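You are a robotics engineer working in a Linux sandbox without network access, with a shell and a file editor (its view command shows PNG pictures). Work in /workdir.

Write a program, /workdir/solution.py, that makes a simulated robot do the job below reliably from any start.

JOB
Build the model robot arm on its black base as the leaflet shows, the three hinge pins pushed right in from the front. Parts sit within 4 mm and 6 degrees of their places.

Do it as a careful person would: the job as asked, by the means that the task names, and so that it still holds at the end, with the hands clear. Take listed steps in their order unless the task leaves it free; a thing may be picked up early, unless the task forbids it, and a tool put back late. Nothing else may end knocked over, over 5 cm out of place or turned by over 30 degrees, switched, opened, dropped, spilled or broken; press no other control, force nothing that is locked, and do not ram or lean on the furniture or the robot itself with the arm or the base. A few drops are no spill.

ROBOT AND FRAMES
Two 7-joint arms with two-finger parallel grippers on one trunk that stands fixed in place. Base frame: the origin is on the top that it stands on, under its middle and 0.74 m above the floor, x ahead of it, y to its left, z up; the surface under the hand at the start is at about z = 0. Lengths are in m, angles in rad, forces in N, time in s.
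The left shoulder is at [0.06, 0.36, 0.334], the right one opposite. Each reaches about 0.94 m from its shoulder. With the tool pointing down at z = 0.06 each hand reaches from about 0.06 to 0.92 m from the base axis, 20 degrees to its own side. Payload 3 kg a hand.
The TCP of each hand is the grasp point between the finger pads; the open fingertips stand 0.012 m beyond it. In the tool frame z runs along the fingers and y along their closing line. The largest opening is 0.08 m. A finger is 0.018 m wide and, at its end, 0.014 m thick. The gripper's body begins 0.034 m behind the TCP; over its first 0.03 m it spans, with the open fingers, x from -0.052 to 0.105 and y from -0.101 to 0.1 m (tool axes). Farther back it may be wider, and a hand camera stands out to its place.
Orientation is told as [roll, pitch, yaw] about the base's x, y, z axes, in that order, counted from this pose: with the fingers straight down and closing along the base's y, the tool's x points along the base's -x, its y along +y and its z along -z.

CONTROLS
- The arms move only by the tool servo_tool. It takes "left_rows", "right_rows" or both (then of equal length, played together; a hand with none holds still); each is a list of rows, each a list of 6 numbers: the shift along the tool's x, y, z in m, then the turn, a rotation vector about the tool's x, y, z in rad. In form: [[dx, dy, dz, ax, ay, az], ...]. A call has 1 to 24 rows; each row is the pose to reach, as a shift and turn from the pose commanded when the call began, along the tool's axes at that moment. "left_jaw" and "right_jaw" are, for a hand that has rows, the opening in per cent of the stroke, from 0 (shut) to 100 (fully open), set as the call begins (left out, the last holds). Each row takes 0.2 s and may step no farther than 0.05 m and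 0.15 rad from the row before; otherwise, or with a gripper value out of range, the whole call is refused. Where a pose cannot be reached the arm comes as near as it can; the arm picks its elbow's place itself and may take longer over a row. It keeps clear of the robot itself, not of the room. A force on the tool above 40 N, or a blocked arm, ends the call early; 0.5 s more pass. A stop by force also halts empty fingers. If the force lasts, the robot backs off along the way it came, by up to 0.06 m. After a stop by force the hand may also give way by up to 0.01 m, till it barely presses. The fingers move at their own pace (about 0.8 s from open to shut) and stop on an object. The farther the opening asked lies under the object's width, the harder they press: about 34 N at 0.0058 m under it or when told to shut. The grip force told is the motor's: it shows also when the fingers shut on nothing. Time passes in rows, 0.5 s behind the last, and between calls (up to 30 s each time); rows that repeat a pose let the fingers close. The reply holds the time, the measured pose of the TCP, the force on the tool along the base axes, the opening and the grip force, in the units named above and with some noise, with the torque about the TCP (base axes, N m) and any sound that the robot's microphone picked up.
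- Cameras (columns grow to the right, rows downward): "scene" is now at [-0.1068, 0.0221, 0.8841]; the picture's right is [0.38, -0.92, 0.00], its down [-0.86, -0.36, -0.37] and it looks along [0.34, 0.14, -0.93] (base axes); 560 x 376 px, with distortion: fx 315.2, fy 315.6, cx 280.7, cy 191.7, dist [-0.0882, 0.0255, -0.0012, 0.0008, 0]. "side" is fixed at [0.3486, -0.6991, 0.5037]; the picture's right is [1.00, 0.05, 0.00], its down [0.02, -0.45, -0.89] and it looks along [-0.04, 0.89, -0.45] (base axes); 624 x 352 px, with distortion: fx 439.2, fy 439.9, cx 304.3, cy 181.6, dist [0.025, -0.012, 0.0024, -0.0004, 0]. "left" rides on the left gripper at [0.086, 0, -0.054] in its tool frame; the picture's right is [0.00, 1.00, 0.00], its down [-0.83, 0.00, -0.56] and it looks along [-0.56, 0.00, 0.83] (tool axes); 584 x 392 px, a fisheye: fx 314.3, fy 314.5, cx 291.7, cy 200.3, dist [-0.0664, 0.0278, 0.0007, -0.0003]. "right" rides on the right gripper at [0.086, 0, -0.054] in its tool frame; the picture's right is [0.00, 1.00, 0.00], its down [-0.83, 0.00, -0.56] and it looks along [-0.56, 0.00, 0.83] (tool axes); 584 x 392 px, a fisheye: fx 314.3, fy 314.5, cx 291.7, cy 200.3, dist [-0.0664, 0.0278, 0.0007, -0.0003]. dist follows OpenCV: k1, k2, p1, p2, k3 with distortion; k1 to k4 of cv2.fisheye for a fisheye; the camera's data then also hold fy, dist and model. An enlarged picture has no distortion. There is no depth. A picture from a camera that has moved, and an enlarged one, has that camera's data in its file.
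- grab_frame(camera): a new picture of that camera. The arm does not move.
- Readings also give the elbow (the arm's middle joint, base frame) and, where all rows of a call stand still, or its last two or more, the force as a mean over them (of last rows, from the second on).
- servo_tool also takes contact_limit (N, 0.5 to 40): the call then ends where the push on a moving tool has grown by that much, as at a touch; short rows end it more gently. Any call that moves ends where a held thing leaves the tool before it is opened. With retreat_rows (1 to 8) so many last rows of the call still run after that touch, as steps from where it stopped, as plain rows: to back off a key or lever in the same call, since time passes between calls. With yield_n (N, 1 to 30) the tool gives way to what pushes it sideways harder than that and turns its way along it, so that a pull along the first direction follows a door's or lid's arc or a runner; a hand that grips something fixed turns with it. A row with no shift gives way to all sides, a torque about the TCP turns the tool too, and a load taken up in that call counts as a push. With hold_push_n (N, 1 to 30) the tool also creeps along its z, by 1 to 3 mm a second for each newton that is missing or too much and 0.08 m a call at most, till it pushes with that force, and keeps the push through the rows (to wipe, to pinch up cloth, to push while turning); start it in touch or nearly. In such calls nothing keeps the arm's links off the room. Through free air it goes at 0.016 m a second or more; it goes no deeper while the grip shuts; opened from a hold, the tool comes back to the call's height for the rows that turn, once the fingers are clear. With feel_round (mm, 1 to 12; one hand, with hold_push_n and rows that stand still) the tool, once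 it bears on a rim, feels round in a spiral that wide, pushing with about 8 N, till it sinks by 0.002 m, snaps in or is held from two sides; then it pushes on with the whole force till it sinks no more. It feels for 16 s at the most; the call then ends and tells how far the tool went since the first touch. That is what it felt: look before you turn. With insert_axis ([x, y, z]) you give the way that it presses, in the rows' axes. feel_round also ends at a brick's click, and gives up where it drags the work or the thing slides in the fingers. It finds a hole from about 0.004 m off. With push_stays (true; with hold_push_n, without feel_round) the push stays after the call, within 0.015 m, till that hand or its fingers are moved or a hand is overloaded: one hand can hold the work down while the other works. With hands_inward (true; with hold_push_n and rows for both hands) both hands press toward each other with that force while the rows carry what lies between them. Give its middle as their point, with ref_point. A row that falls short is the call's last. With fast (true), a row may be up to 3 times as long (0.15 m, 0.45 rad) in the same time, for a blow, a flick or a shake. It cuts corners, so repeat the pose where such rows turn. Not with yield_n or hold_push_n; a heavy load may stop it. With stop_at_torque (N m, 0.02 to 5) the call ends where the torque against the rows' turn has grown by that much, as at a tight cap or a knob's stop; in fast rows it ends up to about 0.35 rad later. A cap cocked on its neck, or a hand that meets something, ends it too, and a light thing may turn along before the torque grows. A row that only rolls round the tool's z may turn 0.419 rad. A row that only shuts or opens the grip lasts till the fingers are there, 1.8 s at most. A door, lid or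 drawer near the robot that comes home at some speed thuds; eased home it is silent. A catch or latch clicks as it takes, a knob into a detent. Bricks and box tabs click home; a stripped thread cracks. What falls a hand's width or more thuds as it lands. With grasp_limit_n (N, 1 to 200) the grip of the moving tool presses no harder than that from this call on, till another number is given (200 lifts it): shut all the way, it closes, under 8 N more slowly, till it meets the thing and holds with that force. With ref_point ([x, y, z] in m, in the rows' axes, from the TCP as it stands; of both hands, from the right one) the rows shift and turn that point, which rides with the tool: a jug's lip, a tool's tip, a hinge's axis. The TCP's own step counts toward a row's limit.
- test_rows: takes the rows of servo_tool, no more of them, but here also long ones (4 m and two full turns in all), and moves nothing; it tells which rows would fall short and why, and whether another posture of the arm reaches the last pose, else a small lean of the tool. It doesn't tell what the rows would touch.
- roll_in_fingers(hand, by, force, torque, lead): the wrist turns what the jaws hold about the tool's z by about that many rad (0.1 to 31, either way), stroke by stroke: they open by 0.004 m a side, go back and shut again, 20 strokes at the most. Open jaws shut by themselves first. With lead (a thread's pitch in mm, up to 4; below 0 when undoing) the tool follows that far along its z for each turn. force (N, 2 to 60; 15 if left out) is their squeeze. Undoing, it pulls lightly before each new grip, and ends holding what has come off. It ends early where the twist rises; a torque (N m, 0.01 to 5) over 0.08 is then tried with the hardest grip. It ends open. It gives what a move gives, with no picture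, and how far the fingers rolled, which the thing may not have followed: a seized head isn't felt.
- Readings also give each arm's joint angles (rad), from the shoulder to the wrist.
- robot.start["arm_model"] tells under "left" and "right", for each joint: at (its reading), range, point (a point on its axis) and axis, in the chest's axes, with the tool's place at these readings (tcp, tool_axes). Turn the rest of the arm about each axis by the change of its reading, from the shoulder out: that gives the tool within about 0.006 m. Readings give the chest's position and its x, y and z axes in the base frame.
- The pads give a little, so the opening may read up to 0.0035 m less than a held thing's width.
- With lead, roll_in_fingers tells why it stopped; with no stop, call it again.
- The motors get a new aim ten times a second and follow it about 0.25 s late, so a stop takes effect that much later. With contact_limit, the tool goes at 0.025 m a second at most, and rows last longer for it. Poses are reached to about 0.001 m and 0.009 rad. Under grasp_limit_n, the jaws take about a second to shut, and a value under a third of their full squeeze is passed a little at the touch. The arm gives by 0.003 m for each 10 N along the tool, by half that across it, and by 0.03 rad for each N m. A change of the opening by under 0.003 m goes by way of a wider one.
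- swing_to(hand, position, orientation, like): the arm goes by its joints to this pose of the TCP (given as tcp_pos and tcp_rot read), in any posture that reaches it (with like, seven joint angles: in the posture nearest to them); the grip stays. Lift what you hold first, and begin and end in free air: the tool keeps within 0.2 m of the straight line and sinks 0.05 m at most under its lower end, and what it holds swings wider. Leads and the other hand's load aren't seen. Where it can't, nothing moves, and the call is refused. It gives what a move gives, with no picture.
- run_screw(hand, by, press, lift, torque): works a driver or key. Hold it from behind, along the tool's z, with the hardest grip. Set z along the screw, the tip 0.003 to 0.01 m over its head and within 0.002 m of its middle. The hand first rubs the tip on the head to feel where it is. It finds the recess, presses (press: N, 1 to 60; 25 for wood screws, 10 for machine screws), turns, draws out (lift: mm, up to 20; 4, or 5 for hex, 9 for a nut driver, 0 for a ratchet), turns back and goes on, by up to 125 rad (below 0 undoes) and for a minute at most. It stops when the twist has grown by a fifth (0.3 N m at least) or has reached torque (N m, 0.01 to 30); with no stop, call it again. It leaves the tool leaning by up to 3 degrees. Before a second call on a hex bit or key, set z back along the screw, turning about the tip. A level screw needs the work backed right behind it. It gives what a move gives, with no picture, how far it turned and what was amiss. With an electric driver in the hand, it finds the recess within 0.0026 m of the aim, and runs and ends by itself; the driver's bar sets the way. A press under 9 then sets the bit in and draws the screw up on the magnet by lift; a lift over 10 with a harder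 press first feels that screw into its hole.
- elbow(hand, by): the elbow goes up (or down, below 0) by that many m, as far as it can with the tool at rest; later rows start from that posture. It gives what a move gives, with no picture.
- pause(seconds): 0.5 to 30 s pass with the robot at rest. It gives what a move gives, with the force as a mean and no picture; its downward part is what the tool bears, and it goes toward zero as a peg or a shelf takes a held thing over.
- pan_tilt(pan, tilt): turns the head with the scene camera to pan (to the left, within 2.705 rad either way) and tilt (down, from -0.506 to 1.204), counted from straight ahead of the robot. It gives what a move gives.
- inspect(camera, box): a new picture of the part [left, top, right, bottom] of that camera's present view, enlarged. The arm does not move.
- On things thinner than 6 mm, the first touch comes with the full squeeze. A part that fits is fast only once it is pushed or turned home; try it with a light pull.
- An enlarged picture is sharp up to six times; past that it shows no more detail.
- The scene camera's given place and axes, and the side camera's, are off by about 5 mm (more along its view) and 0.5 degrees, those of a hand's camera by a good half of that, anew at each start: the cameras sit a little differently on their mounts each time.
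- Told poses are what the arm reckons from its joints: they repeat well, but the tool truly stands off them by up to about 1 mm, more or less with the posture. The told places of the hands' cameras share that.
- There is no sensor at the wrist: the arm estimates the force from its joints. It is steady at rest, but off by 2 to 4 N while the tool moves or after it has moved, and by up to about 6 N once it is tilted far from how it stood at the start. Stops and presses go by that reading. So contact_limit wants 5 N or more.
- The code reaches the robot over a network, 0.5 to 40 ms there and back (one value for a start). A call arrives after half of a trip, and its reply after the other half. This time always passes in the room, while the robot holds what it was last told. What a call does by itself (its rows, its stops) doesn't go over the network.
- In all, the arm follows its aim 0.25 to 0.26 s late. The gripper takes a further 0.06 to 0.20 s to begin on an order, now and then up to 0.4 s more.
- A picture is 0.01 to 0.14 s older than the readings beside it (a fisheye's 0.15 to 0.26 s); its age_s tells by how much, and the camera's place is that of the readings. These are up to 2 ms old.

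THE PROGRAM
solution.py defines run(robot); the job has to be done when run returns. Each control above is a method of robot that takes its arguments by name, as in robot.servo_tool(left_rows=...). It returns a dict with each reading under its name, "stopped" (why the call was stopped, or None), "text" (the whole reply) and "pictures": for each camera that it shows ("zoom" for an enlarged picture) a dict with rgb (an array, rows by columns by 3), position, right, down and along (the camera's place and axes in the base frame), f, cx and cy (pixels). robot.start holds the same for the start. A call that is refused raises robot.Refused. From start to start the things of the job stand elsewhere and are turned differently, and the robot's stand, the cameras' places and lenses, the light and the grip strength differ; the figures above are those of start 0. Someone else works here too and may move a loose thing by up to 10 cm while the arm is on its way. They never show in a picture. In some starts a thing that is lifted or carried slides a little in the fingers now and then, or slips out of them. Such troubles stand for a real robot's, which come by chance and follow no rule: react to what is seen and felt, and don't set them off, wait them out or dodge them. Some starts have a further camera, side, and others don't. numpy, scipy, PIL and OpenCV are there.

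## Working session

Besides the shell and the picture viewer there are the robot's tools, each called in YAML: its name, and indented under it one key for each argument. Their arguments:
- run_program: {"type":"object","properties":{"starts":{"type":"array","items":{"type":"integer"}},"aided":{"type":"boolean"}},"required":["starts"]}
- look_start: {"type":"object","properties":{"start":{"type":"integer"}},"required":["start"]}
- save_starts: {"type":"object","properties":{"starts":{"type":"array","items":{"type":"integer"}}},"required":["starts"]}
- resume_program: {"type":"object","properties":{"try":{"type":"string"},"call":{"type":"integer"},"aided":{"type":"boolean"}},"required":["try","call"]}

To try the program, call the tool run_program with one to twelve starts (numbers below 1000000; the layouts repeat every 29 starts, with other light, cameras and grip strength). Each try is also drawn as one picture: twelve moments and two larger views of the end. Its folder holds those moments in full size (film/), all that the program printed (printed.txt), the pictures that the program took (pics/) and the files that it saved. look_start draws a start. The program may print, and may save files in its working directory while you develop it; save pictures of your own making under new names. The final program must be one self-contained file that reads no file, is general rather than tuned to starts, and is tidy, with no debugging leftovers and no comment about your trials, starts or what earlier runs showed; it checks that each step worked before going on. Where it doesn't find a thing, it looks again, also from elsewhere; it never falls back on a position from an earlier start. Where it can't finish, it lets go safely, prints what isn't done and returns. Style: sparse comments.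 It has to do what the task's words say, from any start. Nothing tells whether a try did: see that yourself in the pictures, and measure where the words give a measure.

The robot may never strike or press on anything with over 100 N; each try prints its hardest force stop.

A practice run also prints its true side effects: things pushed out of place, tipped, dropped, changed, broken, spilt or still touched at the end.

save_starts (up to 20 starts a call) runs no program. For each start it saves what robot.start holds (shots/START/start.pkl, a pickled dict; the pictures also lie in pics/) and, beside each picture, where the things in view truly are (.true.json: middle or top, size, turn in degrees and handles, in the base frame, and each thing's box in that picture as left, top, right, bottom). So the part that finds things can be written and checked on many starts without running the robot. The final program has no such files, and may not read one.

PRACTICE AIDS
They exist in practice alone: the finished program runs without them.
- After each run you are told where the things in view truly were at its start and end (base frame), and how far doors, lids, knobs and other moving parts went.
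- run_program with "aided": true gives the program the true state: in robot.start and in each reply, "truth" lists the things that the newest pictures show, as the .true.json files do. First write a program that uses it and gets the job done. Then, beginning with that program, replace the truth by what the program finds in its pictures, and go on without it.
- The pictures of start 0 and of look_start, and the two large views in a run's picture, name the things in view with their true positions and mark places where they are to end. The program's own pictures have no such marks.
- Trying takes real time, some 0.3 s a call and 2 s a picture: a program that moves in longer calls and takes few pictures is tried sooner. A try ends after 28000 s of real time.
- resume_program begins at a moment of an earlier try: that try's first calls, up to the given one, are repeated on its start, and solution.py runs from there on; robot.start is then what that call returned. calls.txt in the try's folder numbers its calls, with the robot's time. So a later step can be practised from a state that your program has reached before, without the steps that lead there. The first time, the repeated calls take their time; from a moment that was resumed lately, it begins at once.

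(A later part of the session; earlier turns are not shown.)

```bash
cd /workdir; cat src/c_vision.py src/d_body.py
```

```text
# ---------------------------------------------------------------- pictures and edge fitting

class Picture:
    """An undistorted picture with its camera's pose."""

    def __init__(self, rgb, T, f, centre):
        self.rgb, self.T, self.f, self.centre = rgb, T, f, np.asarray(centre, float)
        self.size = np.array(rgb.shape[1::-1])
        self.levels = {}

    @property
    def eye(self):
        return self.T[:3, 3]

    def project(self, points):
        v = (points - self.eye) @ self.T[:3, :3]
        return self.f * v[..., :2] / np.maximum(v[..., 2:], 1e-3) + self.centre

    def rays(self, pixels):
        v = (np.asarray(pixels, float) - self.centre) / self.f
        return np.concatenate([v, np.ones_like(v[..., :1])], -1) @ self.T[:3, :3].T

    def ground(self, pixels, height=0.0):
        ray = self.rays(pixels)
        return self.eye + ray * (height - self.eye[2]) / np.minimum(ray[..., 2:], -1e-3)

    def shows(self, points, border=3):
        uv = self.project(points)
        return ((uv > border) & (uv < self.size - 1 - border)).all(-1)

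    def pixel(self, point):
        return (point - self.eye) @ self.T[:3, 2] / self.f

    def gradients(self, blur):
        if blur not in self.levels:
            smooth = cv2.GaussianBlur(self.rgb.astype(np.float32), (0, 0), blur)
            gx, gy = (cv2.Sobel(smooth, cv2.CV_32F, a, 1 - a, scale=blur / 3.2) for a in (1, 0))
            floor = np.percentile(np.linalg.norm(gx[::5, ::5], axis=2), 40)
            self.levels[blur] = gx, gy, 1.0 + 1.5 * floor
        return self.levels[blur]


def sample(image, uv):
    uv = np.asarray(uv, np.float32)
    return cv2.remap(image, uv[..., 0], uv[..., 1], cv2.INTER_LINEAR, borderMode=cv2.BORDER_REPLICATE)


class Edges:
    """A shape's visible edge points in one picture, each with the picture's edges found across it."""

    def __init__(self, picture, shape, T, reach, hiders=(), count=500):
        self.picture = picture
        self.pixel = picture.pixel(apply(T, shape.middle))
        spacing = max(3 * self.pixel, shape.radius * 16 / count)
        local, tangent, outward, rim = shape.outline(apply(inv(T), picture.eye), spacing)
        points = apply(T, local)
        seen = picture.shows(points)
        for other, place in hiders:
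            seen[seen] = ~other.hides(apply(inv(place), points[seen]), apply(inv(place), picture.eye))
        along = picture.project(points + MM * tangent @ T[:3, :3].T) - picture.project(points)
        seen &= np.linalg.norm(along, axis=1) > 0.25 * MM / self.pixel
        self.local, self.rim, points, along = local[seen], rim[seen], points[seen], unit(along[seen])
        self.uv, self.normal = picture.project(points), along[:, ::-1] * [1, -1]
        self.side = np.sign(dot(picture.project(points + MM * outward[seen] @ T[:3, :3].T) - self.uv, self.normal))
        self.found = self.weight = np.zeros((len(points), 4))
        if len(points):
            self.search(along, max(reach / self.pixel, 4.0))

    def search(self, along, reach):
        blur = 1.0 if reach < 12 else 1.6 if reach < 30 else 2.6
        gx, gy, floor = self.picture.gradients(blur)
        step = 0.8 * blur
        offsets = np.arange(-int(reach / step) - 1, int(reach / step) + 2) * step
        line = self.uv[:, None] + offsets[:, None] * self.normal[:, None]
        gx, gy = (sum(sample(g, line + k * blur * along[:, None]) for k in (-1.5, 0, 1.5)) / 3 for g in (gx, gy))
        nx, ny = self.normal.T[:, :, None, None].astype(np.float32)
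        across = np.linalg.norm(gx * nx + gy * ny, axis=2)
        clean = np.maximum(across - 1.5 * np.linalg.norm(gx * ny - gy * nx, axis=2) - 0.5 * floor, 0)
        a, b, c = across[:, :-2], across[:, 1:-1], across[:, 2:]
        strength = np.where((b > a) & (b >= c), clean[:, 1:-1], 0)
        place = offsets[1:-1] + step * 0.5 * (c - a) / np.maximum(2 * b - a - c, 1e-6)
        best = np.argsort(-strength, axis=1)[:, :5]
        strength, self.found = np.take_along_axis(strength, best, 1), np.take_along_axis(place, best, 1)
        self.weight = strength / (strength + 2 * floor) * (0.4 + 0.6 * strength / (strength.max(1, keepdims=True) + 1e-6))

    def match(self, T, sigma):
        """Offset in m from each point to its likely edge, and how sure that is."""
        now = dot(self.picture.project(apply(T, self.local)) - self.uv, self.normal)
        miss = (self.found - now[:, None]) * self.pixel
        weight = self.weight * np.exp(-0.5 * (miss / max(sigma, 1.1 * self.pixel)) ** 2)
        total = weight.sum(1)
        return (weight * miss).sum(1) / (total + 1e-9), total / (total + 0.15)

    def slopes(self, T, about):
        points = apply(T, self.local)
        R = self.picture.T[:3, :3]
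        v = (points - self.picture.eye) @ R
        g = np.c_[self.normal, -dot(self.normal, v[:, :2]) / v[:, 2]] @ R.T * (self.picture.f * self.pixel / v[:, 2:])
        return np.c_[g, np.cross(points - about, g)]


def spread(shift, angle, axes=None):
    """Information matrix of a pose known to within shift (mm) and angle (degrees) along the given axes."""
    A = np.kron(np.eye(2), np.eye(3) if axes is None else axes)
    return A @ np.diag(np.r_[np.ones(3) * shift * MM, np.ones(3) * angle * DEG] ** -2) @ A.T


FIXED = spread(0.001, 0.0001)


def lever(offset):
    """Turns a twist about one point into the same twist about a point that far away."""
    A = np.eye(6)
    A[:3, 3:] = np.cross(offset, np.eye(3))
    return A


class Guess:
    """A shape, where it is thought to be and how firmly; a fit moves T and fills in the rest."""

    def __init__(self, shape, T, prior, about=None):
        self.shape, self.T, self.start, self.prior = shape, T, T, prior
        self.about = apply(T, shape.middle) if about is None else about
        self.edges, self.info, self.tolerance = [], np.zeros((6, 6)), MM

    @property
    def seen(self):
        return sum(len(e.local) for e in self.edges)

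    def score(self, choose=lambda e: e.rim > -2):
        """The share of the chosen edge points that lie on an edge of a picture."""
        sure = np.concatenate([e.match(self.T, self.tolerance)[1][choose(e)] for e in self.edges])
        return float(np.minimum(sure / 0.6, 1).mean()) if len(sure) > 5 else 0.0


class View:
    """A picture, what may hide things in it, and how firmly its camera's pose is known."""

    def __init__(self, picture, hiders=(), prior=FIXED):
        self.picture, self.hiders, self.prior = copy.copy(picture), list(hiders), prior
        self.start, self.about = picture.T, picture.eye


def fit(guesses, views, reach=4 * MM, count=500, finest=0.0):
    """Moves shapes and cameras together till the shapes' edges lie on the pictures' edges."""
    while True:
        for guess in guesses:
            others = [(g.shape, g.T) for g in guesses if g is not guess]
            guess.edges = [Edges(v.picture, guess.shape, guess.T, reach, v.hiders + others, count) for v in views]
        pixel = min(e.pixel for guess in guesses for e in guess.edges)
        for sigma in np.geomspace(reach / 2, reach / 5, 5):
            fit_step(guesses, views, sigma)
        if reach <= max(4.5 * pixel, finest):
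            break
        reach /= 2.2
    for guess in guesses:
        guess.tolerance = max(0.3 * MM, 1.1 * pixel, finest / 3)
    return guesses[0]


def fit_step(guesses, views, sigma):
    n = len(guesses)
    info = block_diag(*[x.prior for x in guesses + views])
    pull = -info @ np.concatenate([twist_to(g.start, g.T, g.about) for g in guesses]
                                  + [twist_to(v.start, v.picture.T, v.about) for v in views])
    for i, guess in enumerate(guesses):
        guess.info = np.zeros((6, 6))
        for k, (view, e) in enumerate(zip(views, guess.edges)):
            miss, sure = e.match(guess.T, sigma)
            J = e.slopes(guess.T, guess.about)
            # neighbouring points err alike, so many of them count for little more than a few
            weight = sure * 25 / max(len(miss), 100) / max(0.15 * MM, 0.6 * e.pixel, 0.3 * sigma) ** 2
            # one picture tells little of how far away a shape is, as its size and its edges are not known exactly
            sight = guess.about - view.about
            slack = np.c_[J[:, :3] @ sight * 0.015, e.side * max(0.1 * MM, 0.3 * e.pixel)]
            J = np.c_[J, -J @ lever(sight), miss, slack]
            H = (J * weight[:, None]).T @ J
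            H = H[:13, :13] - H[:13, 13:] @ np.linalg.solve(H[13:, 13:] + np.eye(2), H[13:, :13])
            both = np.r_[6 * i:6 * i + 6, 6 * (n + k):6 * (n + k) + 6]
            guess.info += H[:6, :6]
            info[np.ix_(both, both)] += H[:12, :12]
            pull[both] += H[:12, 12]
    moves = np.linalg.solve(info, pull).reshape(-1, 6)
    for guess, move in zip(guesses, moves):
        guess.T = twisted(guess.T, move, guess.about)
    for view, move in zip(views, moves[n:]):
        view.picture.T = twisted(view.picture.T, move, view.about)


# ---------------------------------------------------------------- the robot's own build

UPPER_ARM, FORE_ARM, WRIST_TO_TCP = np.array([[0.0825, 0, 0.316], [-0.0825, 0, 0.384], [-0.088, 0, 0.207]])
FINGERS_DOWN = np.diag([-1.0, 1.0, -1.0])
STROKE = 80 * MM

# balls (x, y, z, radius in mm) that cover each link of the right arm; the left arm is its mirror image
LINKS = (
    ((0, 0, -170, 58), (0, -5, -115, 58), (0, -30, -60, 58), (0, -35, 0, 58), (0, -72, 0, 57)),
    ((0, 35, 0, 58), (0, 72, 0, 57), (0, 30, 60, 58), (0, 5, 115, 58), (0, 0, 170, 57)),
    ((0, 0, 215, 57), (25, 15, 262, 57), (82, 28, 316, 54), (82, 58, 316, 52), (55, 35, 290, 54)),
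    ((0, -28, 0, 54), (0, -58, 0, 52), (-35, -32, 35, 54), (-75, -8, 70, 56), (-82, 0, 115, 56)),
    ((0, 0, -220, 56), (0, 40, -185, 42), (0, 72, -150, 32), (0, 85, -110, 28), (0, 88, -70, 30), (0, 80, -25, 40),
     (0, 78, 0, 50), (0, 40, 0, 50)),
    ((0, -8, 0, 50), (-45, 0, -5, 48), (-88, 0, -38, 46), (-88, 0, 0, 48), (-88, 0, 45, 46)),
    ((0, 0, -135, 48),),
)
FOOT = ((0, 0, 105, 62), (0, 0, 50, 72), (-50, 0, 75, 66), (-100, 0, 60, 62), (-10, 62, 15, 34), (-10, -62, 15, 34),
        (-65, 58, 15, 34), (-65, -58, 15, 34), (-120, 50, 15, 34), (-120, -50, 15, 34), (40, 30, 10, 36),
        (40, -30, 10, 36), (12, 0, 111, 88))
MAST = ([(0, 0, 20, 62), (0, 0, 65, 40)] + [(x, 0, 95, 36) for x in range(-120, 61, 36)]
        + [(-0.3 * h, 0, 100 + h, 45) for h in range(30, 331, 50)] + [(-100, 0, z, 55) for z in range(480, 900, 70)]
        + [(-110, 0, 890, 90)])
HAND_BALLS = ([(0, y, -52, 27) for y in range(-84, 85, 28)] + [(0, y, -80, 36) for y in range(-74, 75, 37)]
              + [(93, 0, -66, 26), (58, 0, -84, 20), (-38, 0, -64, 28), (0, -58, -122, 38), (0, 72, -120, 32),
                 (0, 0, -115, 46)])
FINGER_BALLS = ((0, 7, 4, 14), (0, 9, -12, 15), (0, 12, -27, 17))
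HAND_SOLIDS = [
    Solid([(x * s, y * t, z) for x, y, z in ((18, 99, -34), (23, 101, -45), (31, 101, -75), (31, 98, -100))
           for s in (-1, 1) for t in (-1, 1)]),
    box((-53, -20), 16, (-82, -46)), box((76, 106), 14, (-84, -48)),
    prism([(20, -102), (20, -84), (80, -64), (90, -82)], 1, (-14, 14)), lathe([(45, -135), (45, -100)])]
FINGER = [(x * s, y, z) for x, z, ys in ((9, 12, (0, 14)), (10.5, -20, (0, 23)), (10.5, -34, (0, 23)))
          for y in ys for s in (-1, 1)]
HAND_SKIN = np.vstack([s.skin(12 * MM) for s in HAND_SOLIDS])
FINGER_SKIN = Solid(FINGER).skin(6 * MM)
MIRROR = np.array([1, -1, 1])


def both_fingers(points, width):
    points = points + [0, width / 2, 0]
    return np.vstack([points, points * MIRROR])


def hand_skin(width):
    return np.vstack([both_fingers(FINGER_SKIN, width), HAND_SKIN])


def hand_corners(width):
    return np.vstack([both_fingers(FINGER_SKIN[::6], width), HAND_SKIN[::8]]
                     + [solid.corners for solid in HAND_SOLIDS[:3]])


def hand_shape(width):
    fingers = both_fingers((np.array(FINGER) * [1.1, 1.05, 1] + [0, -0.5, 0.8]) * MM, width).reshape(2, -1, 3) / MM
    shape = Hider(HAND_SOLIDS[:2] + [Solid(f) for f in fingers])
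    shape.width = width  # dev
    return shape


def hand_balls(width, side):
    body, finger = np.array(HAND_BALLS) * MM, np.array(FINGER_BALLS) * MM
    fingers = np.c_[both_fingers(finger[:, :3], width), np.tile(finger[:, 3], 2)]
    return np.vstack([body * [1, side, 1, 1], fingers])


def carried(poses, points):
    return points @ np.swapaxes(poses[..., :3, :3], -1, -2) + poses[..., None, :3, 3]


class Arm:
    """The kinematics of one arm; joint angles come in arrays of one posture a row."""

    def __init__(self, start, name):
        model = start["arm_model"][name]
        self.name = name
        self.low, self.high = np.array(model["range"]).T
        self.shoulder = np.array(model["point"][0]) + start["chest position"]
        self.side = np.sign(model["axis"][0][2])
        self.signs = np.where(np.arange(7) % 2, 1, self.side)
        self.links = [np.array(link) * MM * [1, self.side, 1, 1] for link in LINKS]
        self.radii = np.concatenate([link[:, 3] for link in self.links])
        self.owner = np.concatenate([[k] * len(link) for k, link in enumerate(self.links)])
        self.foot = np.array(FOOT) * MM + [*self.shoulder[:2], 0, 0]
        self.column = np.vstack([self.foot, [[*self.shoulder - h * EZ, 70 * MM] for h in (0, 0.055, 0.11, 0.17)]])

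    def frames(self, q):
        q = np.atleast_2d(q) * self.signs
        R = [rz(q[:, 0])]
        for i in range(1, 7):
            R.append(R[-1] @ (ry if i % 2 else rz)(q[:, i]))
        shoulder = np.broadcast_to(self.shoulder, (len(q), 3))
        elbow = shoulder + R[2] @ UPPER_ARM
        wrist = elbow + R[3] @ FORE_ARM
        T = np.zeros((len(q), 7, 4, 4))
        T[..., :3, :3], T[..., 3, 3] = np.stack(R, 1), 1
        T[..., :3, 3] = np.stack([shoulder] * 3 + [elbow, wrist, wrist, wrist + R[5] @ WRIST_TO_TCP], 1)
        return T

    def tool(self, q):
        return self.frames(q)[0, 6]

    def balls(self, frames):
        return np.concatenate([carried(frames[:, k], link[:, :3]) for k, link in enumerate(self.links)], 1)

    def filled(self, q, gear):
        """All balls of the arm and the gear on its tool, over the given postures."""
        frames = self.frames(q)
        points = np.concatenate([self.balls(frames), carried(frames[:, 6], gear[:, :3])], 1).reshape(-1, 3)
        return np.vstack([np.c_[points, np.tile(np.r_[self.radii, gear[:, 3]] + 10 * MM, len(frames))], self.foot])

    def slack(self, q):
        return np.minimum(q - self.low, self.high - q).min(-1)

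    def solve(self, poses, samples=48):
        """Postures that put the tool at the poses, for many angles of the last joint, and the pose each is for."""
        poses = np.reshape(poses, (-1, 4, 4))
        index = np.repeat(np.arange(len(poses)), samples)
        q7 = np.tile(np.linspace(self.low[6] + 0.1, self.high[6] - 0.1, samples), len(poses)) * self.side
        R6 = poses[index, :3, :3] @ rz(-q7)
        reach = poses[index, :3, 3] - R6 @ WRIST_TO_TCP - self.shoulder
        a, b = np.linalg.norm(UPPER_ARM), np.linalg.norm(FORE_ARM)
        cos4 = (dot(reach, reach) - a * a - b * b) / (2 * a * b)
        q4 = (np.arccos(np.clip(cos4, -1, 1)) + np.arctan2(UPPER_ARM[0], UPPER_ARM[2])
              - np.arctan2(FORE_ARM[0], FORE_ARM[2]))
        in4, in6 = ry(-q4) @ UPPER_ARM + FORE_ARM, np.einsum("nji,nj->ni", R6, reach)
        sin5 = -in6[:, 1] / in4[:, 0]
        ok = (abs(cos4) < 0.985) & (abs(sin5) < 1)
        q7, R6, q4, in4, in6, q5 = q7[ok], R6[ok], q4[ok], in4[ok], in6[ok], np.arcsin(sin5[ok])
        found = []
        for q5 in (q5, np.copysign(np.pi, q5) - q5):
            q6 = np.arctan2(in4[:, 0] * np.cos(q5), in4[:, 2]) - np.arctan2(in6[:, 0], in6[:, 2])
            q6 = (q6 + 1.8) % (2 * np.pi) - 1.8
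            R3 = R6 @ ry(-q6) @ rz(-q5) @ ry(-q4)
            for s in (1, -1):
                q1, q3 = np.arctan2(s * R3[:, 1, 2], s * R3[:, 0, 2]), np.arctan2(s * R3[:, 2, 1], -s * R3[:, 2, 0])
                found.append(np.c_[q1, s * np.arccos(np.clip(R3[:, 2, 2], -1, 1)), q3, q4, q5, q6, q7] * self.signs)
        q = np.vstack(found)
        inside = self.slack(q) > 0.06
        return q[inside], np.tile(index[ok], 4)[inside]

    def jacobian(self, frames):
        axes = np.where((np.arange(7) % 2)[:, None], frames[..., :3, 1], frames[..., :3, 2]) * self.signs[:, None]
        return np.concatenate([np.cross(axes, frames[:, 6:, :3, 3] - frames[..., :3, 3]), axes], 2).swapaxes(1, 2)

    def follow(self, q, poses):
        """The postures that rows through these poses lead to, and whether they get there with ease."""
        q, trail, ok = np.atleast_2d(q), [], True
        for T in poses:
            before = q
            for _ in range(2):
                frames = self.frames(q)
                error = np.c_[T[:3, 3] - frames[:, 6, :3, 3], rotvec(T[:3, :3] @ frames[:, 6, :3, :3].swapaxes(1, 2))]
                J = self.jacobian(frames)
                q = q + (np.linalg.solve(J @ J.swapaxes(1, 2) + 1e-5 * np.eye(6), error[..., None]) * J).sum(1)
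            ok = ok & (abs(error).max(1) < 0.006) & (abs(q - before).max(1) < 0.3) & (self.slack(q) > 0.05)
            trail.append(q)
        return np.stack(trail, 1), ok

    def nimbleness(self, q):
        """Small near postures from which the tool cannot move every way."""
        J = self.jacobian(self.frames(q)) * np.array([1, 1, 1, 0.3, 0.3, 0.3])[:, None]
        return np.linalg.svd(J, compute_uv=False)[:, -1]
```

```bash
cd /workdir; cat src/e_plan.py
```

```text
# ---------------------------------------------------------------- free space

AMPLE = 40 * MM


class Part:
    def __init__(self, kind, T):
        self.kind, self.T = kind, T
        self.step = None

    @property
    def middle(self):
        return apply(self.T, self.kind.shape.middle)

    @property
    def corners(self):
        return apply(self.T, self.kind.shape.corners)


class Table:
    """How far it is to the things on the table other than the kit, given a map of how high they may be."""
    CELL, LAYER = 4 * MM, 8 * MM
    X, Y, Z = np.arange(-0.24, 1.0, CELL), np.arange(-1.0, 1.16, CELL), np.arange(0, 0.62, LAYER)
    CELLS = np.stack(np.meshgrid(X, Y, [0.0], indexing="ij"), -1)[:, :, 0]
    LEVELS = np.array([0, 16, 40, 70, 100, 140, 180, 225, 275, 370, 480, 1500]) * MM

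    def __init__(self, height):
        self.field = np.full((len(self.Z), *height.shape), 255, np.uint8)
        for floor, level in zip(self.LEVELS, self.LEVELS[1:]):
            away = cv2.distanceTransform((height <= floor).astype(np.uint8), cv2.DIST_L2, 5).clip(0, 1000) * self.CELL
            for k in np.flatnonzero(self.Z < level + 0.13):
                if k == 0 or self.Z[k] > level:
                    layer = (np.hypot(away, max(self.Z[k] - level, 0)) / MM).clip(0, 255).astype(np.uint8)
                np.minimum(self.field[k], layer, out=self.field[k])

    @classmethod
    def index(cls, x, y):
        return tuple(((v - axis[0]) / cls.CELL + 0.5).clip(0, len(axis) - 1).astype(int)
                     for v, axis in ((x, cls.X), (y, cls.Y)))

    def room(self, x, y, z):
        layer = (z / self.LAYER + 0.5).clip(0, len(self.Z) - 1).astype(int)
        return np.minimum(self.field[(layer, *self.index(x, y))] * MM, z)


class Obstacles:
    """The table and solids; each solid is taken as a box whose upright edges may be rounded."""

    def __init__(self, table, placed):
        self.table = table
        rows = [(T[:3, :3], apply(T, s.middle), s.half, s.rounding) for s, T in placed]
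        self.axes, self.middles, self.halves, self.roundings = (np.array(column) for column in zip(*rows))
        self.extents = np.einsum("nij,nj->ni", abs(self.axes), self.halves)

    def room(self, points, radii=0.0, ample=AMPLE):
        xyz = np.ascontiguousarray(points.reshape(-1, 3).T)
        reach = ample + np.max(radii)
        room = self.table.room(*xyz) if self.table else np.full(xyz.shape[1], reach)
        lows, highs = self.middles - self.extents - reach, self.middles + self.extents + reach
        for k in np.flatnonzero(((lows < xyz.max(1)) & (highs > xyz.min(1))).all(1)):
            i = np.flatnonzero((xyz[2] < highs[k, 2]) & (xyz[1] > lows[k, 1]) & (xyz[1] < highs[k, 1])
                               & (xyz[0] > lows[k, 0]) & (xyz[0] < highs[k, 0]))
            if len(i):
                u, v, w = abs(self.axes[k].T @ (xyz[:, i] - self.middles[k, :, None])) - self.halves[k, :, None]
                r = self.roundings[k]
                room[i] = np.minimum(room[i], past_corner(past_corner(u + r, v + r) - r, w))
        return np.minimum(room.reshape(points.shape[:-1]) - radii, ample)


def past_corner(u, v):
    far = np.maximum(u, v)
    return np.where(np.minimum(u, v) > 0, np.sqrt(u * u + v * v), far)


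def placed(parts):
    return [(solid, part.T) for part in parts for solid in part.kind.shape.solids]


def between_balls(points, radii, others, other_radii):
    points, others = points.astype(np.float32), others.astype(np.float32)
    square = dot(points, points)[..., None, :] - 2 * others @ points.swapaxes(-1, -2) + dot(others, others)[..., None]
    return (np.sqrt(np.maximum(square, 0)) - other_radii[:, None].astype(np.float32)).min(-2) - radii


def moved_balls(T, balls):
    return np.c_[apply(T, balls[:, :3]), balls[:, 3]]


def load_balls(shape, T):
    """Balls that cover a shape at T."""
    balls = []
    for solid in shape.solids:
        counts = np.ceil(solid.half / (11 * MM)).astype(int)
        cell = solid.half / counts
        for index in np.ndindex(*counts):
            balls.append([*(solid.middle - solid.half + (2 * np.array(index) + 1) * cell), 0.85 * np.linalg.norm(cell)])
    return moved_balls(T, np.array(balls))


class Space:
    """What one arm has to keep clear of: obstacles, the rest of the robot, and itself."""
    LEVERS = np.array([0.75, 0.75, 0.5, 0.55, 0.25, 0.28, 0.14])

    def __init__(self, arm, obstacles, robot_balls):
        self.arm, self.obstacles, self.shy = arm, obstacles, 12 * MM
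        self.others = np.vstack([robot_balls, (np.array(MAST) - [0, 0, 0, 8]) * MM])

    def room(self, q, gear, touching=False):
        """Clearance of each ball of the arm and of the gear on its tool; touching gear may near the obstacles."""
        arm, n = self.arm, len(self.arm.radii)
        frames = arm.frames(q)
        points = np.concatenate([arm.balls(frames), carried(frames[:, 6], gear[:, :3])], 1)
        radii, owner = np.r_[arm.radii, gear[:, 3]], np.r_[arm.owner, [7] * len(gear)]
        room = np.full(points.shape[:2], AMPLE)
        span = slice(5, n if touching else None)
        room[:, span] = self.obstacles.room(points[:, span], radii[span])
        own = between_balls(points, radii, self.others[:, :3], self.others[:, 3])
        low = owner >= 4
        own[:, low] = np.minimum(own[:, low], between_balls(points[:, low], radii[low], arm.foot[:, :3], arm.foot[:, 3]))
        for moving, fixed in (((owner == 4) & (np.arange(len(owner)) > 21), owner <= 1),
                              (owner >= 5, owner <= 2), (owner == 7, (owner == 3) | (np.arange(len(owner)) == 20))):
            gaps = between_balls(points[:, moving], radii[moving], points[:, fixed], radii[fixed])
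            own[:, moving] = np.minimum(own[:, moving], gaps)
        return np.minimum(room, own - self.shy)

    def route(self, start, goal, gear, margin=22 * MM):
        """Postures to swing through from start to goal, or None."""
        ends = np.array([start, goal])
        tight = self.room(ends, gear) - 2 * MM

        def length(a, b):
            return np.linalg.norm((a - b) * self.LEVERS, axis=-1)

        def free(q):
            ramp = 0.1 * np.maximum(length(q[:, None], ends) - 0.02, 0)
            need = np.minimum((tight + ramp[..., None]).min(1), margin)
            return (self.room(q, gear) >= need).all(1)

        def clear(a, b):
            q = np.linspace(a, b, int(length(a, b) / 0.012) + 2)
            return free(q[2::5]).all() and free(q).all() if len(q) > 8 else free(q).all()

        def link(trees, q):
            """Joins q to a node of each tree that it can be reached from; a path if that links both trees."""
            chains = []
            for tree in trees:
                for chain in sorted(tree, key=lambda c: length(c[-1], q))[:2]:
                    if clear(chain[-1], q):
                        chains.append(chain + [q])
                        tree.append(chains[-1])
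                        break
            return chains[0] + chains[1][-2::-1] if len(chains) == 2 else None

        if clear(start, goal):
            return self.split([start, goal])
        rng, trees = np.random.default_rng(0), ([[start]], [[goal]])
        for sigma in np.repeat([0.15, 0.25, 0.4, 0.6, 0.8], 3):
            q = start + rng.uniform(-0.1, 1.1, (60, 1)) * (goal - start) + rng.normal(0, sigma, (60, 7))
            q = np.clip(q, self.arm.low + 0.1, self.arm.high - 0.1)
            q = q[free(q)]
            for via in q[np.argsort(length(q, start) + length(q, goal))[:14]]:
                path = link(trees, via)
                if path:
                    k = 0
                    while k < len(path) - 2:
                        del path[k + 1:next(j for j in range(len(path) - 1, k, -1) if j == k + 1 or clear(path[k], path[j]))]
                        k += 1
                    return self.split(path)
        return None

    def split(self, path):
        """Cuts a path into swings along which the tool keeps near a straight line."""
        out = []
        for a, b in zip(path, path[1:]):
            p = self.arm.frames(np.linspace(a, b, 17))[:, 6, :3, 3]
            astray = np.linalg.norm(p - np.linspace(p[0], p[-1], 17), axis=1).max()
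            if astray > 0.14 or p[:, 2].min() < min(p[0, 2], p[-1, 2]) - 0.03:
                out += self.split([a, (a + b) / 2, b])
            else:
                out.append(b)
        return out


# ---------------------------------------------------------------- grips and reaches

PAD_MIDDLE = 3.5 * MM
PAD = np.array([(x, 0, z) for x in np.linspace(-8, 8, 17) for z in np.linspace(-4, 11, 9)]) * MM
EASY = np.array([0, 0.1, 0, 2.0, 0, 1.05, -0.785])


def shortfall(value, enough):
    return np.maximum(1 - value / enough, 0) ** 2


class Grip:
    """The tool's pose in a part's frame."""

    def __init__(self, T, width, cost=0.0):
        self.T, self.width, self.cost = T, width, cost


@functools.cache
def grips_of(kind):
    grips, known = [], np.zeros((1, 4, 4))
    for pinch in kind.pinches:
        found = []
        for angle in np.arange(0, 360, 5 if kind.round else 10) * DEG:
            z = turn(pinch.axis * angle) @ (EX if pinch.axis[2] else EZ)
            for y in (pinch.axis, -pinch.axis):
                T = pose(np.c_[np.cross(y, z), y, z], pinch.middle - PAD_MIDDLE * z)
                if (kind.shape.distance(apply(T, both_fingers(FINGER_SKIN, pinch.width + 2 * MM))).min() > 0.5 * MM
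                        and kind.shape.distance(apply(T, HAND_SKIN)).min() > 5 * MM):
                    found.append((T, (kind.shape.distance(apply(T, both_fingers(PAD, pinch.width))) < 0.4 * MM).mean()))
        best = max(touch for _, touch in found)
        for T, touch in found:
            if touch > 0.7 * best and abs(known - T).max((1, 2)).min() > 1e-4:
                grips.append(Grip(T, pinch.width, pinch.cost + 0.5 * (1 - touch / best)))
                known = np.vstack([known, kind.turns @ T])
    return grips


def lean_cost(poses):
    lean = np.arccos(np.clip(-poses[..., 2, 2], -1, 1))
    return np.where(lean < 101 * DEG, 0.35 * (lean / (45 * DEG)) ** 2, np.inf)


def posture_cost(arm, q):
    away = (q * arm.signs - EASY) * [0.1, 0.15, 0.2, 0.1, 0.15, 0.12, 0.1]
    return dot(away, away) + shortfall(arm.slack(q), 0.35)


def straight(A, B, step=20 * MM):
    shift, angle = gap(A, B)
    n = max(1, int(np.ceil(max(shift / step, angle / 0.1))))
    return [blend(A, B, (k + 1) / n) for k in range(n)]


def through(poses, step):
    return [poses[0]] + [T for A, B in zip(poses, poses[1:]) for T in straight(A, B, step)]


class Reach:
    """A swing to the start of a trail of postures, then straight moves through before, T and after."""

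    def __init__(self, before, T, after, opening, trails, costs):
        self.before, self.T, self.after, self.opening = before, T, after, opening
        self.trails, self.costs, self.cost, self.trail = trails, costs, costs.min(), trails[costs.argmin()]


def squeeze_cost(room):
    """The cost of the room (poses, points) left round the fingers and round the hand's body."""
    fingers, body = room
    cost = 0.6 * shortfall(fingers, 6 * MM) + 2 * shortfall(body, 18 * MM)
    return np.where((fingers > MM) & (body > 4 * MM), cost, np.inf)


class Visit:
    """Ways for a hand to take a part at a pose, or to put it there; outward is the shift that frees the part.

    costs holds an estimate for each grip and each turn of the part; improve makes a grip's best one firmer."""

    def __init__(self, space, kind, T, outward, taking, grips=None):
        self.space, self.obstacles, self.outward, self.taking = space, space.obstacles, outward, taking
        self.grips = grips or grips_of(kind)
        self.tools = (T @ kind.turns) @ np.array([grip.T for grip in self.grips])[:, None]
        self.itself = Obstacles(None, placed([Part(kind, T)]))
        self.load = load_balls(kind.shape, T)
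        self.costs = lean_cost(self.tools) + 0.4
        self.stage, self.reaches = np.zeros(len(self.grips), int), {}

    def squeeze(self, poses, points, fingers):
        room = self.obstacles.room(carried(poses, points), ample=18 * MM)
        return squeeze_cost((room[:, :fingers].min(1), room[:, fingers:].min(1)))

    def arm_cost(self, q, gear):
        arm, room = self.space.arm, self.space.room(q, gear, True).min(1)
        return (posture_cost(arm, q) + np.where(room > 0, 1.5 * shortfall(room, 30 * MM), np.inf)
                + 2 * shortfall(arm.nimbleness(q), 0.09))

    def improve(self, g, most):
        """Works on grip g if it has not passed stage most yet; tells whether it did."""
        grip, costs, arm = self.grips[g], self.costs[g], self.space.arm
        live, k = np.flatnonzero(np.isfinite(costs)), costs.argmin()
        if self.stage[g] > most or (g, k) in self.reaches:
            return False
        if self.stage[g] == 0:
            costs[live] += self.squeeze(self.tools[g, live], hand_corners(grip.width + 7 * MM), 2 * len(FINGER_SKIN[::6]))
        elif self.stage[g] == 1:
            q, index = arm.solve(self.tools[g, live], 20 if len(live) > 2 else 48)
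            least = np.full(len(live), np.inf)
            if len(q):
                np.minimum.at(least, index, self.arm_cost(q, hand_balls(grip.width, arm.side)))
            costs[live] += least - 0.45
        else:
            reach = self.reaches[g, k] = self.reach(self.tools[g, k], grip)
            costs[k] = reach.cost - 0.4 if reach else np.inf
        self.stage[g] = min(self.stage[g] + 1, 2)
        return True

    def hand_cost(self, poses, width, empty):
        """The cost of passing through these poses with the fingers that far apart."""
        poses, skin = np.array(through(poses, 13 * MM)), hand_skin(width)
        if empty and self.itself.room(carried(poses, skin), ample=2 * MM).min() < 1.5 * MM:
            return np.inf
        return self.squeeze(poses, skin, 2 * len(FINGER_SKIN)).max()

    def loaded_path(self, T, grip):
        """The way from T out into free air with the part in the hand, and its cost."""
        free = shifted(T, self.outward)
        cost, best = self.hand_cost([T, free], grip.width, False), (np.inf, None)
        load, hand = self.load + np.r_[self.outward, 0], moved_balls(free, hand_balls(grip.width, 1))
        back = -T[:3, 2]
        for k, way in enumerate((unit(self.outward), back, EZ, unit(back * [1, 1, 0.1])) if cost < np.inf else ()):
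            shifts = np.linspace(0, 40 * MM, 4)[:, None, None] * way
            room = self.obstacles.room(load[:, :3] + shifts, load[:, 3]).min(1)
            end = min(room[-1], self.obstacles.room(hand[:, :3] + shifts[-1], hand[:, 3]).min())
            extra = 0.05 * k + 0.6 * shortfall(end, 25 * MM)
            if room.min() > min(room[0] - MM, 5 * MM) and cost + extra < best[0] - 0.05:
                away = shifted(free, shifts[-1, 0])
                total = max(cost, self.hand_cost([free, away], grip.width, False)) + extra
                best = min(best, (total, [free, away]), key=lambda b: b[0])
        return best

    def empty_path(self, T, grip):
        """The way from T out into free air with open fingers, their opening, and its cost."""
        best = (np.inf, None, None)
        for k, way in enumerate((-T[:3, 2], unit(self.outward), EZ)):
            for spare, extra in ((9, 0), (6, 0.1), (3.5, 0.35)):
                if extra + 0.2 * k < best[0] - 0.1:
                    opening, away = min(grip.width + 2 * spare * MM, STROKE), shifted(T, 75 * MM * way)
                    total = self.hand_cost([T, away], opening, True) + extra + 0.2 * k
                    best = min(best, (total, [away], opening), key=lambda b: b[0])
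        return best

    def reach(self, T, grip):
        first, loaded = self.loaded_path(T, grip)
        second, empty, opening = self.empty_path(T, grip) if loaded else (np.inf, None, None)
        if not empty:
            return None
        before, after = (empty, loaded) if self.taking else (loaded[::-1], empty)
        arm, gear = self.space.arm, hand_balls(opening, self.space.arm.side)
        q = arm.solve(before[0])[0]
        costs = self.arm_cost(q, gear) if len(q) else np.array([np.inf])
        if costs.min() == np.inf:
            return None
        trails, ok = arm.follow(q[np.argsort(costs)[:min(14, np.isfinite(costs).sum())]],
                                through(before + [T] + after, 30 * MM))
        if not ok.any():
            return None
        costs = self.arm_cost(trails[ok].reshape(-1, 7), gear).reshape(ok.sum(), -1).max(1)
        costs += max(first, second) + 0.3 * min(first, second) + lean_cost(T)
        return Reach(before, T, after, opening, trails[ok], costs) if costs.min() < np.inf else None


class Transfer:
    """One grip that serves to take a part and to put it somewhere."""

    def __init__(self, arm, grip, take, put):
        self.arm, self.grip, self.take, self.put = arm, grip, take, put
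        costs = take.costs[:, None] + put.costs + 0.06 * abs(take.trails[:, None, -1] - put.trails[:, 0]).sum(2)
        i, k = np.unravel_index(costs.argmin(), costs.shape)
        take.trail, put.trail = take.trails[i], put.trails[k]
        self.cost = grip.cost + take.cost + put.cost


def plan_transfer(pairs, limit=9.0):
    """A cheap transfer among pairs of a taking and a putting visit, and its pair's number."""
    own = np.array([grip.cost for grip in pairs[0][0].grips])
    while True:
        totals = np.array([own + take.costs.min(1) + put.costs.min(1) for take, put in pairs])
        n, g = np.unravel_index(totals.argmin(), totals.shape)
        if totals[n, g] > limit:
            return None, None
        take, put = pairs[n]
        if not any(visit.improve(g, stage) for stage in range(3) for visit in (put, take)):
            return Transfer(take.space.arm, take.grips[g], *(v.reaches[g, v.costs[g].argmin()] for v in (take, put))), n
```

```bash
cd /workdir; cat src/f_hand.py src/h_bench.py
```

```text
# ---------------------------------------------------------------- hands and cameras

MOUNT = pose(np.array([[0, 1, 0], [-0.8279, 0, -0.5609], [-0.5609, 0, 0.8279]]).T, (0.086, 0, -0.054))


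class Mishap(Exception):
    """Something did not go as planned; the step starts again from what is there now."""


def camera_pose(data):
    R = Rotation.from_matrix(np.array([data["right"], data["down"], data["along"]]).T).as_matrix()
    return pose(R, data["position"])


class Camera:
    """told is the pose that the robot reports; told @ fix is where the camera really sits."""

    def __init__(self, robot, name):
        self.robot, self.name, self.lens = robot, name, robot.start["pictures"][name]
        self.size = np.array(self.lens["rgb"].shape[1::-1])
        self.told, self.fix = camera_pose(self.lens), np.eye(4)

    @property
    def eye(self):
        return (self.told @ self.fix)[:3, 3]

    def pixels(self, points):
        lens, v = self.lens, apply(inv(self.told @ self.fix), points)
        side = np.hypot(v[:, 0], v[:, 1]) + 1e-9
        angle, k = np.arctan2(side, v[:, 2]), lens["dist"]
        if lens.get("model") == "fisheye":
            r = angle * np.polyval([*k[::-1], 1], angle ** 2)
        else:
            r = np.tan(np.minimum(angle, 1.0))
            r *= 1 + k[0] * r ** 2 + k[1] * r ** 4
        return lens["f"] * v[:, :2] * (r / side)[:, None] + (lens["cx"], lens["cy"])

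    def shows(self, points):
        uv = self.pixels(points)
        return ((uv > 0) & (uv < self.size)).all(1)

    def zoom(self, points, border=8 * MM):
        """An enlarged picture of the place where the points are."""
        uv = self.pixels(points).clip(0, self.size)
        half = np.ptp(uv, axis=0) / 2 + border * self.lens["f"] / np.linalg.norm(points.mean(0) - self.eye)
        half = np.clip(half, self.size.min() / 12, self.size / 2 - 1)
        middle = np.clip((uv.min(0) + uv.max(0)) / 2, half + 0.5, self.size - half - 0.5)
        data = self.robot.inspect(camera=self.name, box=np.r_[middle - half, middle + half].tolist())["pictures"]["zoom"]
        self.told = camera_pose(data)
        return Picture(data["rgb"], self.told @ self.fix, data["f"], (data["cx"], data["cy"]))


class Hand(Arm):
    def __init__(self, robot, name):
        super().__init__(robot.start, name)
        self.robot, self.camera = robot, Camera(robot, name)
        self.held = self.grip = None
        self.read(robot.start)
        self.aim = self.T

    def read(self, reply):
        name = self.name
        self.T = pose(Rotation.from_euler("xyz", reply[name + "_tcp_rot"]).as_matrix() @ FINGERS_DOWN,
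                      reply[name + "_tcp_pos"])
        self.q, self.width = np.array(reply[name + "_joint angles"]), reply[name + "_grip_width"]
        self.force = np.array(reply.get(name + "_mean force", reply[name + "_contact_force"]))
        self.camera.told = self.T @ MOUNT
        if self.held:
            self.held.T = self.T @ inv(self.grip.T)
        return reply["stopped"]

    @property
    def gear(self):
        balls = hand_balls(self.width, self.side)
        return np.vstack([balls, load_balls(self.held.kind.shape, inv(self.grip.T))]) if self.held else balls

    def rows(self, poses):
        steps = inv(self.aim) @ np.array(poses)
        return {self.name + "_rows": np.c_[steps[:, :3, 3], rotvec(steps[:, :3, :3])].tolist()}

    def reaches(self, poses):
        return "fall short" not in self.robot.test_rows(**self.rows(poses))["text"]

    def play(self, poses, opening=None, **options):
        """Moves through poses, one a row; returns why it was stopped, if it was."""
        if opening is not None:
            options[self.name + "_jaw"] = float(np.clip(100 * opening / STROKE, 0, 100))
        for k in range(0, len(poses), 24):
            reply = self.robot.servo_tool(**self.rows(poses[k:k + 24]), **options)
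            stopped = self.read(reply) or ("out of reach" if "out of reach" in reply["text"] else None)
            note("play", self.name, len(poses[k:k + 24]), options, "err", twist_to(poses[k:k + 24][-1], self.T, self.T[:3, 3]) * 1e3, "F", self.force, "w", self.width, stopped or "", odd(reply))  # dev
            self.aim = self.T if stopped else poses[k:k + 24][-1]
            if stopped:
                return stopped
        return None

    def move(self, *poses, step=20 * MM, **options):
        stopped = self.play(through([self.aim, *poses], step)[1:], **options)
        if stopped:
            raise Mishap(f"the {self.name} hand did not get through: {stopped}")

    def settle(self, T, away):
        """Comes to T by a last step long enough for the motors to take it in full."""
        self.move(twisted(T, np.r_[2.4 * MM * away, 0.024 * away], T[:3, 3]), T, step=12 * MM)

    def rest(self):
        self.read(self.robot.pause(seconds=0.5))

    def jaws(self, opening):
        return self.play([self.aim], opening)

    def swing(self, q):
        T = self.tool(q)
        angles = Rotation.from_matrix(T[:3, :3] @ FINGERS_DOWN).as_euler("xyz")
        reply = self.robot.swing_to(hand=self.name, position=T[:3, 3].tolist(), orientation=angles.tolist(), like=q.tolist())
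        stopped = self.read(reply)
        self.aim = self.T if stopped else T
        note("swing", self.name, "t", reply["time"], "dq", (self.q - q).round(2), "err", twist_to(T, self.T, self.T[:3, 3]) * 1e3, stopped or "")  # dev
        if stopped:
            raise Mishap(f"the {self.name} arm was stopped: {stopped}")


# ---------------------------------------------------------------- moving about the bench

PIN_REST = box((-25, 25), (-14, 2), (9, 41))
PARKED = np.array([0, 0, 0, 1.35, 0, 1.79, 0])
HAND_CAMERA, OTHER_CAMERA = spread(0.4, 0.08), spread(0.8, 0.12)
ON_TABLE = spread([10, 10, 1.0], [0.3, 0.3, 10])


class Bench:
    """The robot, what is known of the things round it, and safe ways to move and to look."""

    def __init__(self, robot):
        self.robot = robot
        self.hands = [Hand(robot, name) for name in ("left", "right")]
        self.scene = Camera(robot, "scene")
        self.parts, self.fixtures, self.table = [], [], None

    def other(self, hand):
        return self.hands[hand is self.hands[0]]

    def obstacles(self, *without):
        held = [hand.held for hand in self.hands]
        return Obstacles(self.table, placed([p for p in self.parts if p not in without and p not in held]) + self.fixtures)

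    def space(self, hand, *reserved):
        other = self.other(hand)
        return Space(hand, self.obstacles(), np.vstack([other.filled(other.q, other.gear), *reserved]))

    def travel(self, hand, goal):
        if abs(goal - hand.q).max() < 0.02:
            return
        space = self.space(hand)
        for margin in (22 * MM, 14 * MM, 7 * MM):
            try:
                for q in space.route(hand.q, goal, hand.gear, margin) or ():
                    hand.swing(q)
            except self.robot.Refused as refusal:
                note("refused", refusal, hand.name, hand.q.round(3).tolist(), q.round(3).tolist(), self.other(hand).q.round(3).tolist(), hand.held and (hand.held.kind.name, hand.grip.T.round(4).tolist()))  # dev
                space.shy += 8 * MM
            if gap(hand.T, hand.tool(goal))[0] < 10 * MM and abs(goal - hand.q).max() < 0.5:
                return
        raise Mishap(f"no way for the {hand.name} arm")

    def make_way(self, hand, reserved):
        """Parks the hand unless it is clear of the reserved balls already."""
        space = Space(hand, self.obstacles(), reserved)
        if space.room(hand.q, hand.gear, True)[0, 10:].min() > 30 * MM:
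            return
        q = np.array([PARKED + [turn, lean, 0, lean, 0, 0, 0]
                      for turn in np.arange(-1.8, 1.9, 0.2) for lean in (-0.3, 0, 0.3)])
        room = self.space(hand, reserved).room(q, hand.gear)
        costs = 5 * shortfall(room[:, 10:].min(1), AMPLE) + 5 * shortfall(room.min(1), 20 * MM) + 0.2 * abs(q - hand.q).sum(1)
        self.travel(hand, q[costs.argmin()])

    def hiders(self, *without):
        return ([(p.kind.shape, p.T) for p in self.parts if p not in without]
                + [(hand_shape(h.grip.width if h.held else h.width), h.T) for h in self.hands])

    def view(self, camera, points, parts, prior=HAND_CAMERA):
        picture = camera.zoom(points)
        return View(picture, in_the_way(self.hiders(*parts), picture.eye, points), prior)

    def vantage(self, hand, points, dislike, reserved=(), distances=(0.2, 0.3), hiders=()):
        """A posture from which the hand's camera sees the points; dislike rates the directions towards the camera."""
        middle, space = points.mean(0), self.space(hand, *reserved)
        ways = np.array([rz(a) @ ry(-e) @ EX for e in np.arange(10, 90, 15) * DEG
                         for a in np.linspace(0, 2 * np.pi, int(24 * np.cos(e)) + 2)[1:]])
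        blockers = np.vstack([space.others, hand.column])
        options = []
        for way, cost in zip(ways, dislike(ways)):
            for k, distance in enumerate(distances if cost < np.inf else ()):
                eye = middle + distance * way
                sight = np.linspace(eye, middle, 14)[:-2]
                if between_balls(sight, 0, blockers[:, :3], blockers[:, 3]).min() > 0 and self.table.room(*sight.T).min() > 5 * MM:
                    hidden = np.any([shape.hides(apply(inv(T), points), apply(inv(T), eye))
                                     for shape, T in in_the_way(hiders, eye, points)] + [np.zeros(len(points))], axis=0)
                    options.append((cost + 0.15 * k + 3 * hidden.mean(), eye))
        best = (np.inf, None)
        for cost, eye in sorted(options, key=lambda option: option[0]):
            if cost + 0.4 > best[0]:
                break
            R = swing_between(EZ, unit(middle - eye))
            q = hand.solve([pose(R @ rz(roll), eye) @ inv(MOUNT) for roll in np.arange(12) * np.pi / 6], 12)[0]
            if len(q):
                room = space.room(q, hand.gear)[:, 10:].min(1)
                costs = cost + posture_cost(hand, q) + 0.05 * abs(q - hand.q).sum(1) + 2 * shortfall(room, AMPLE)
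                costs[(room < 15 * MM) | (space.room(q, hand.gear).min(1) < 0)] = np.inf
                best = min(best, (costs.min(), q[costs.argmin()]), key=lambda b: b[0])
        return best

    def calibrate(self, base):
        """Finds how the hands' cameras sit on their mounts, from views of the base all round."""
        sightings = []
        for hand in self.hands:
            self.make_way(self.other(hand), hand.filled(hand.solve(pose(FINGERS_DOWN, base.middle + 0.2 * EZ))[0][::4], hand.gear))
            space, used = self.space(hand), []
            tools = [pose(rz(yaw) @ ry(-tilt) @ FINGERS_DOWN) for yaw in np.arange(24) * np.pi / 12 for tilt in (-0.5, -0.1, 0.4)]
            tools = np.array([shifted(T, base.middle - apply(T @ MOUNT, 0.2 * EZ)) for T in tools])
            q, index = hand.solve(tools, 16)
            usable = space.room(q, hand.gear).min(1) > 20 * MM
            q, R = q[usable], tools[index[usable], :3, :3]
            for _ in range(4):
                novelty = np.min([np.linalg.norm(R - S, axis=(1, 2)) for S in used] + [np.full(len(q), 2.0)], axis=0)
                k = np.argmin(posture_cost(hand, q) + 0.04 * abs(q - hand.q).sum(1) - novelty)
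                used.append(R[k])
                self.travel(hand, q[k])
                hand.rest()
                view = self.view(hand.camera, base.corners, [base], FIXED)
                guess = fit([Guess(BASE.shape, base.T, spread(15, 4), base.middle)], [view], 14 * MM)
                note("calib", hand.name, guess.score(), guess.seen, twist_to(base.T, guess.T, base.middle) * 1e3)  # dev
                keep("calib", [guess], [view], hand=hand.T)  # dev
                if guess.score() > 0.6:
                    sightings.append((hand.camera, view.start, guess))
        cameras = [hand.camera for hand in self.hands]
        info, pull = block_diag(spread([50, 50, 0.5], [0.05, 0.05, 20]), *[spread(4, 0.4)] * 2), np.zeros(18)
        for camera, T, guess in sightings:
            to_world = lever(base.middle - T[:3, 3]) @ np.kron(np.eye(2), T[:3, :3])
            J = np.hstack([np.eye(6)] + [-to_world * (camera is c) for c in cameras])
            weight = np.linalg.inv(np.linalg.inv(guess.info + spread(50, 20)) + np.linalg.inv(spread(0.4, 0.08)))
            info += J.T @ weight @ J
            pull += J.T @ weight @ twist_to(base.T, guess.T, base.middle)
        move, *fixes = np.linalg.solve(info, pull).reshape(3, 6)
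        note("calibrated", move * 1e3, np.array(fixes) * 1e3, "sd", np.sqrt(np.diag(np.linalg.inv(info))) * 1e3)  # dev
        base.T = twisted(base.T, move, base.middle)
        for camera, fix in zip(cameras, fixes):
            camera.fix = camera.fix @ pose(turn(fix[3:]), fix[:3])


def in_the_way(hiders, eye, points):
    """Those of the hiders that come near the sight lines from eye to the points."""
    middle = points.mean(0)
    ray, size, near = middle - eye, np.linalg.norm(points - middle, axis=1).max(), []
    for shape, T in hiders:
        centre = apply(T, shape.middle) - eye
        if np.linalg.norm(centre - np.clip(centre @ ray / (ray @ ray), 0, 1) * ray) < shape.radius + size + 10 * MM:
            near.append((shape, T))
    return near
```

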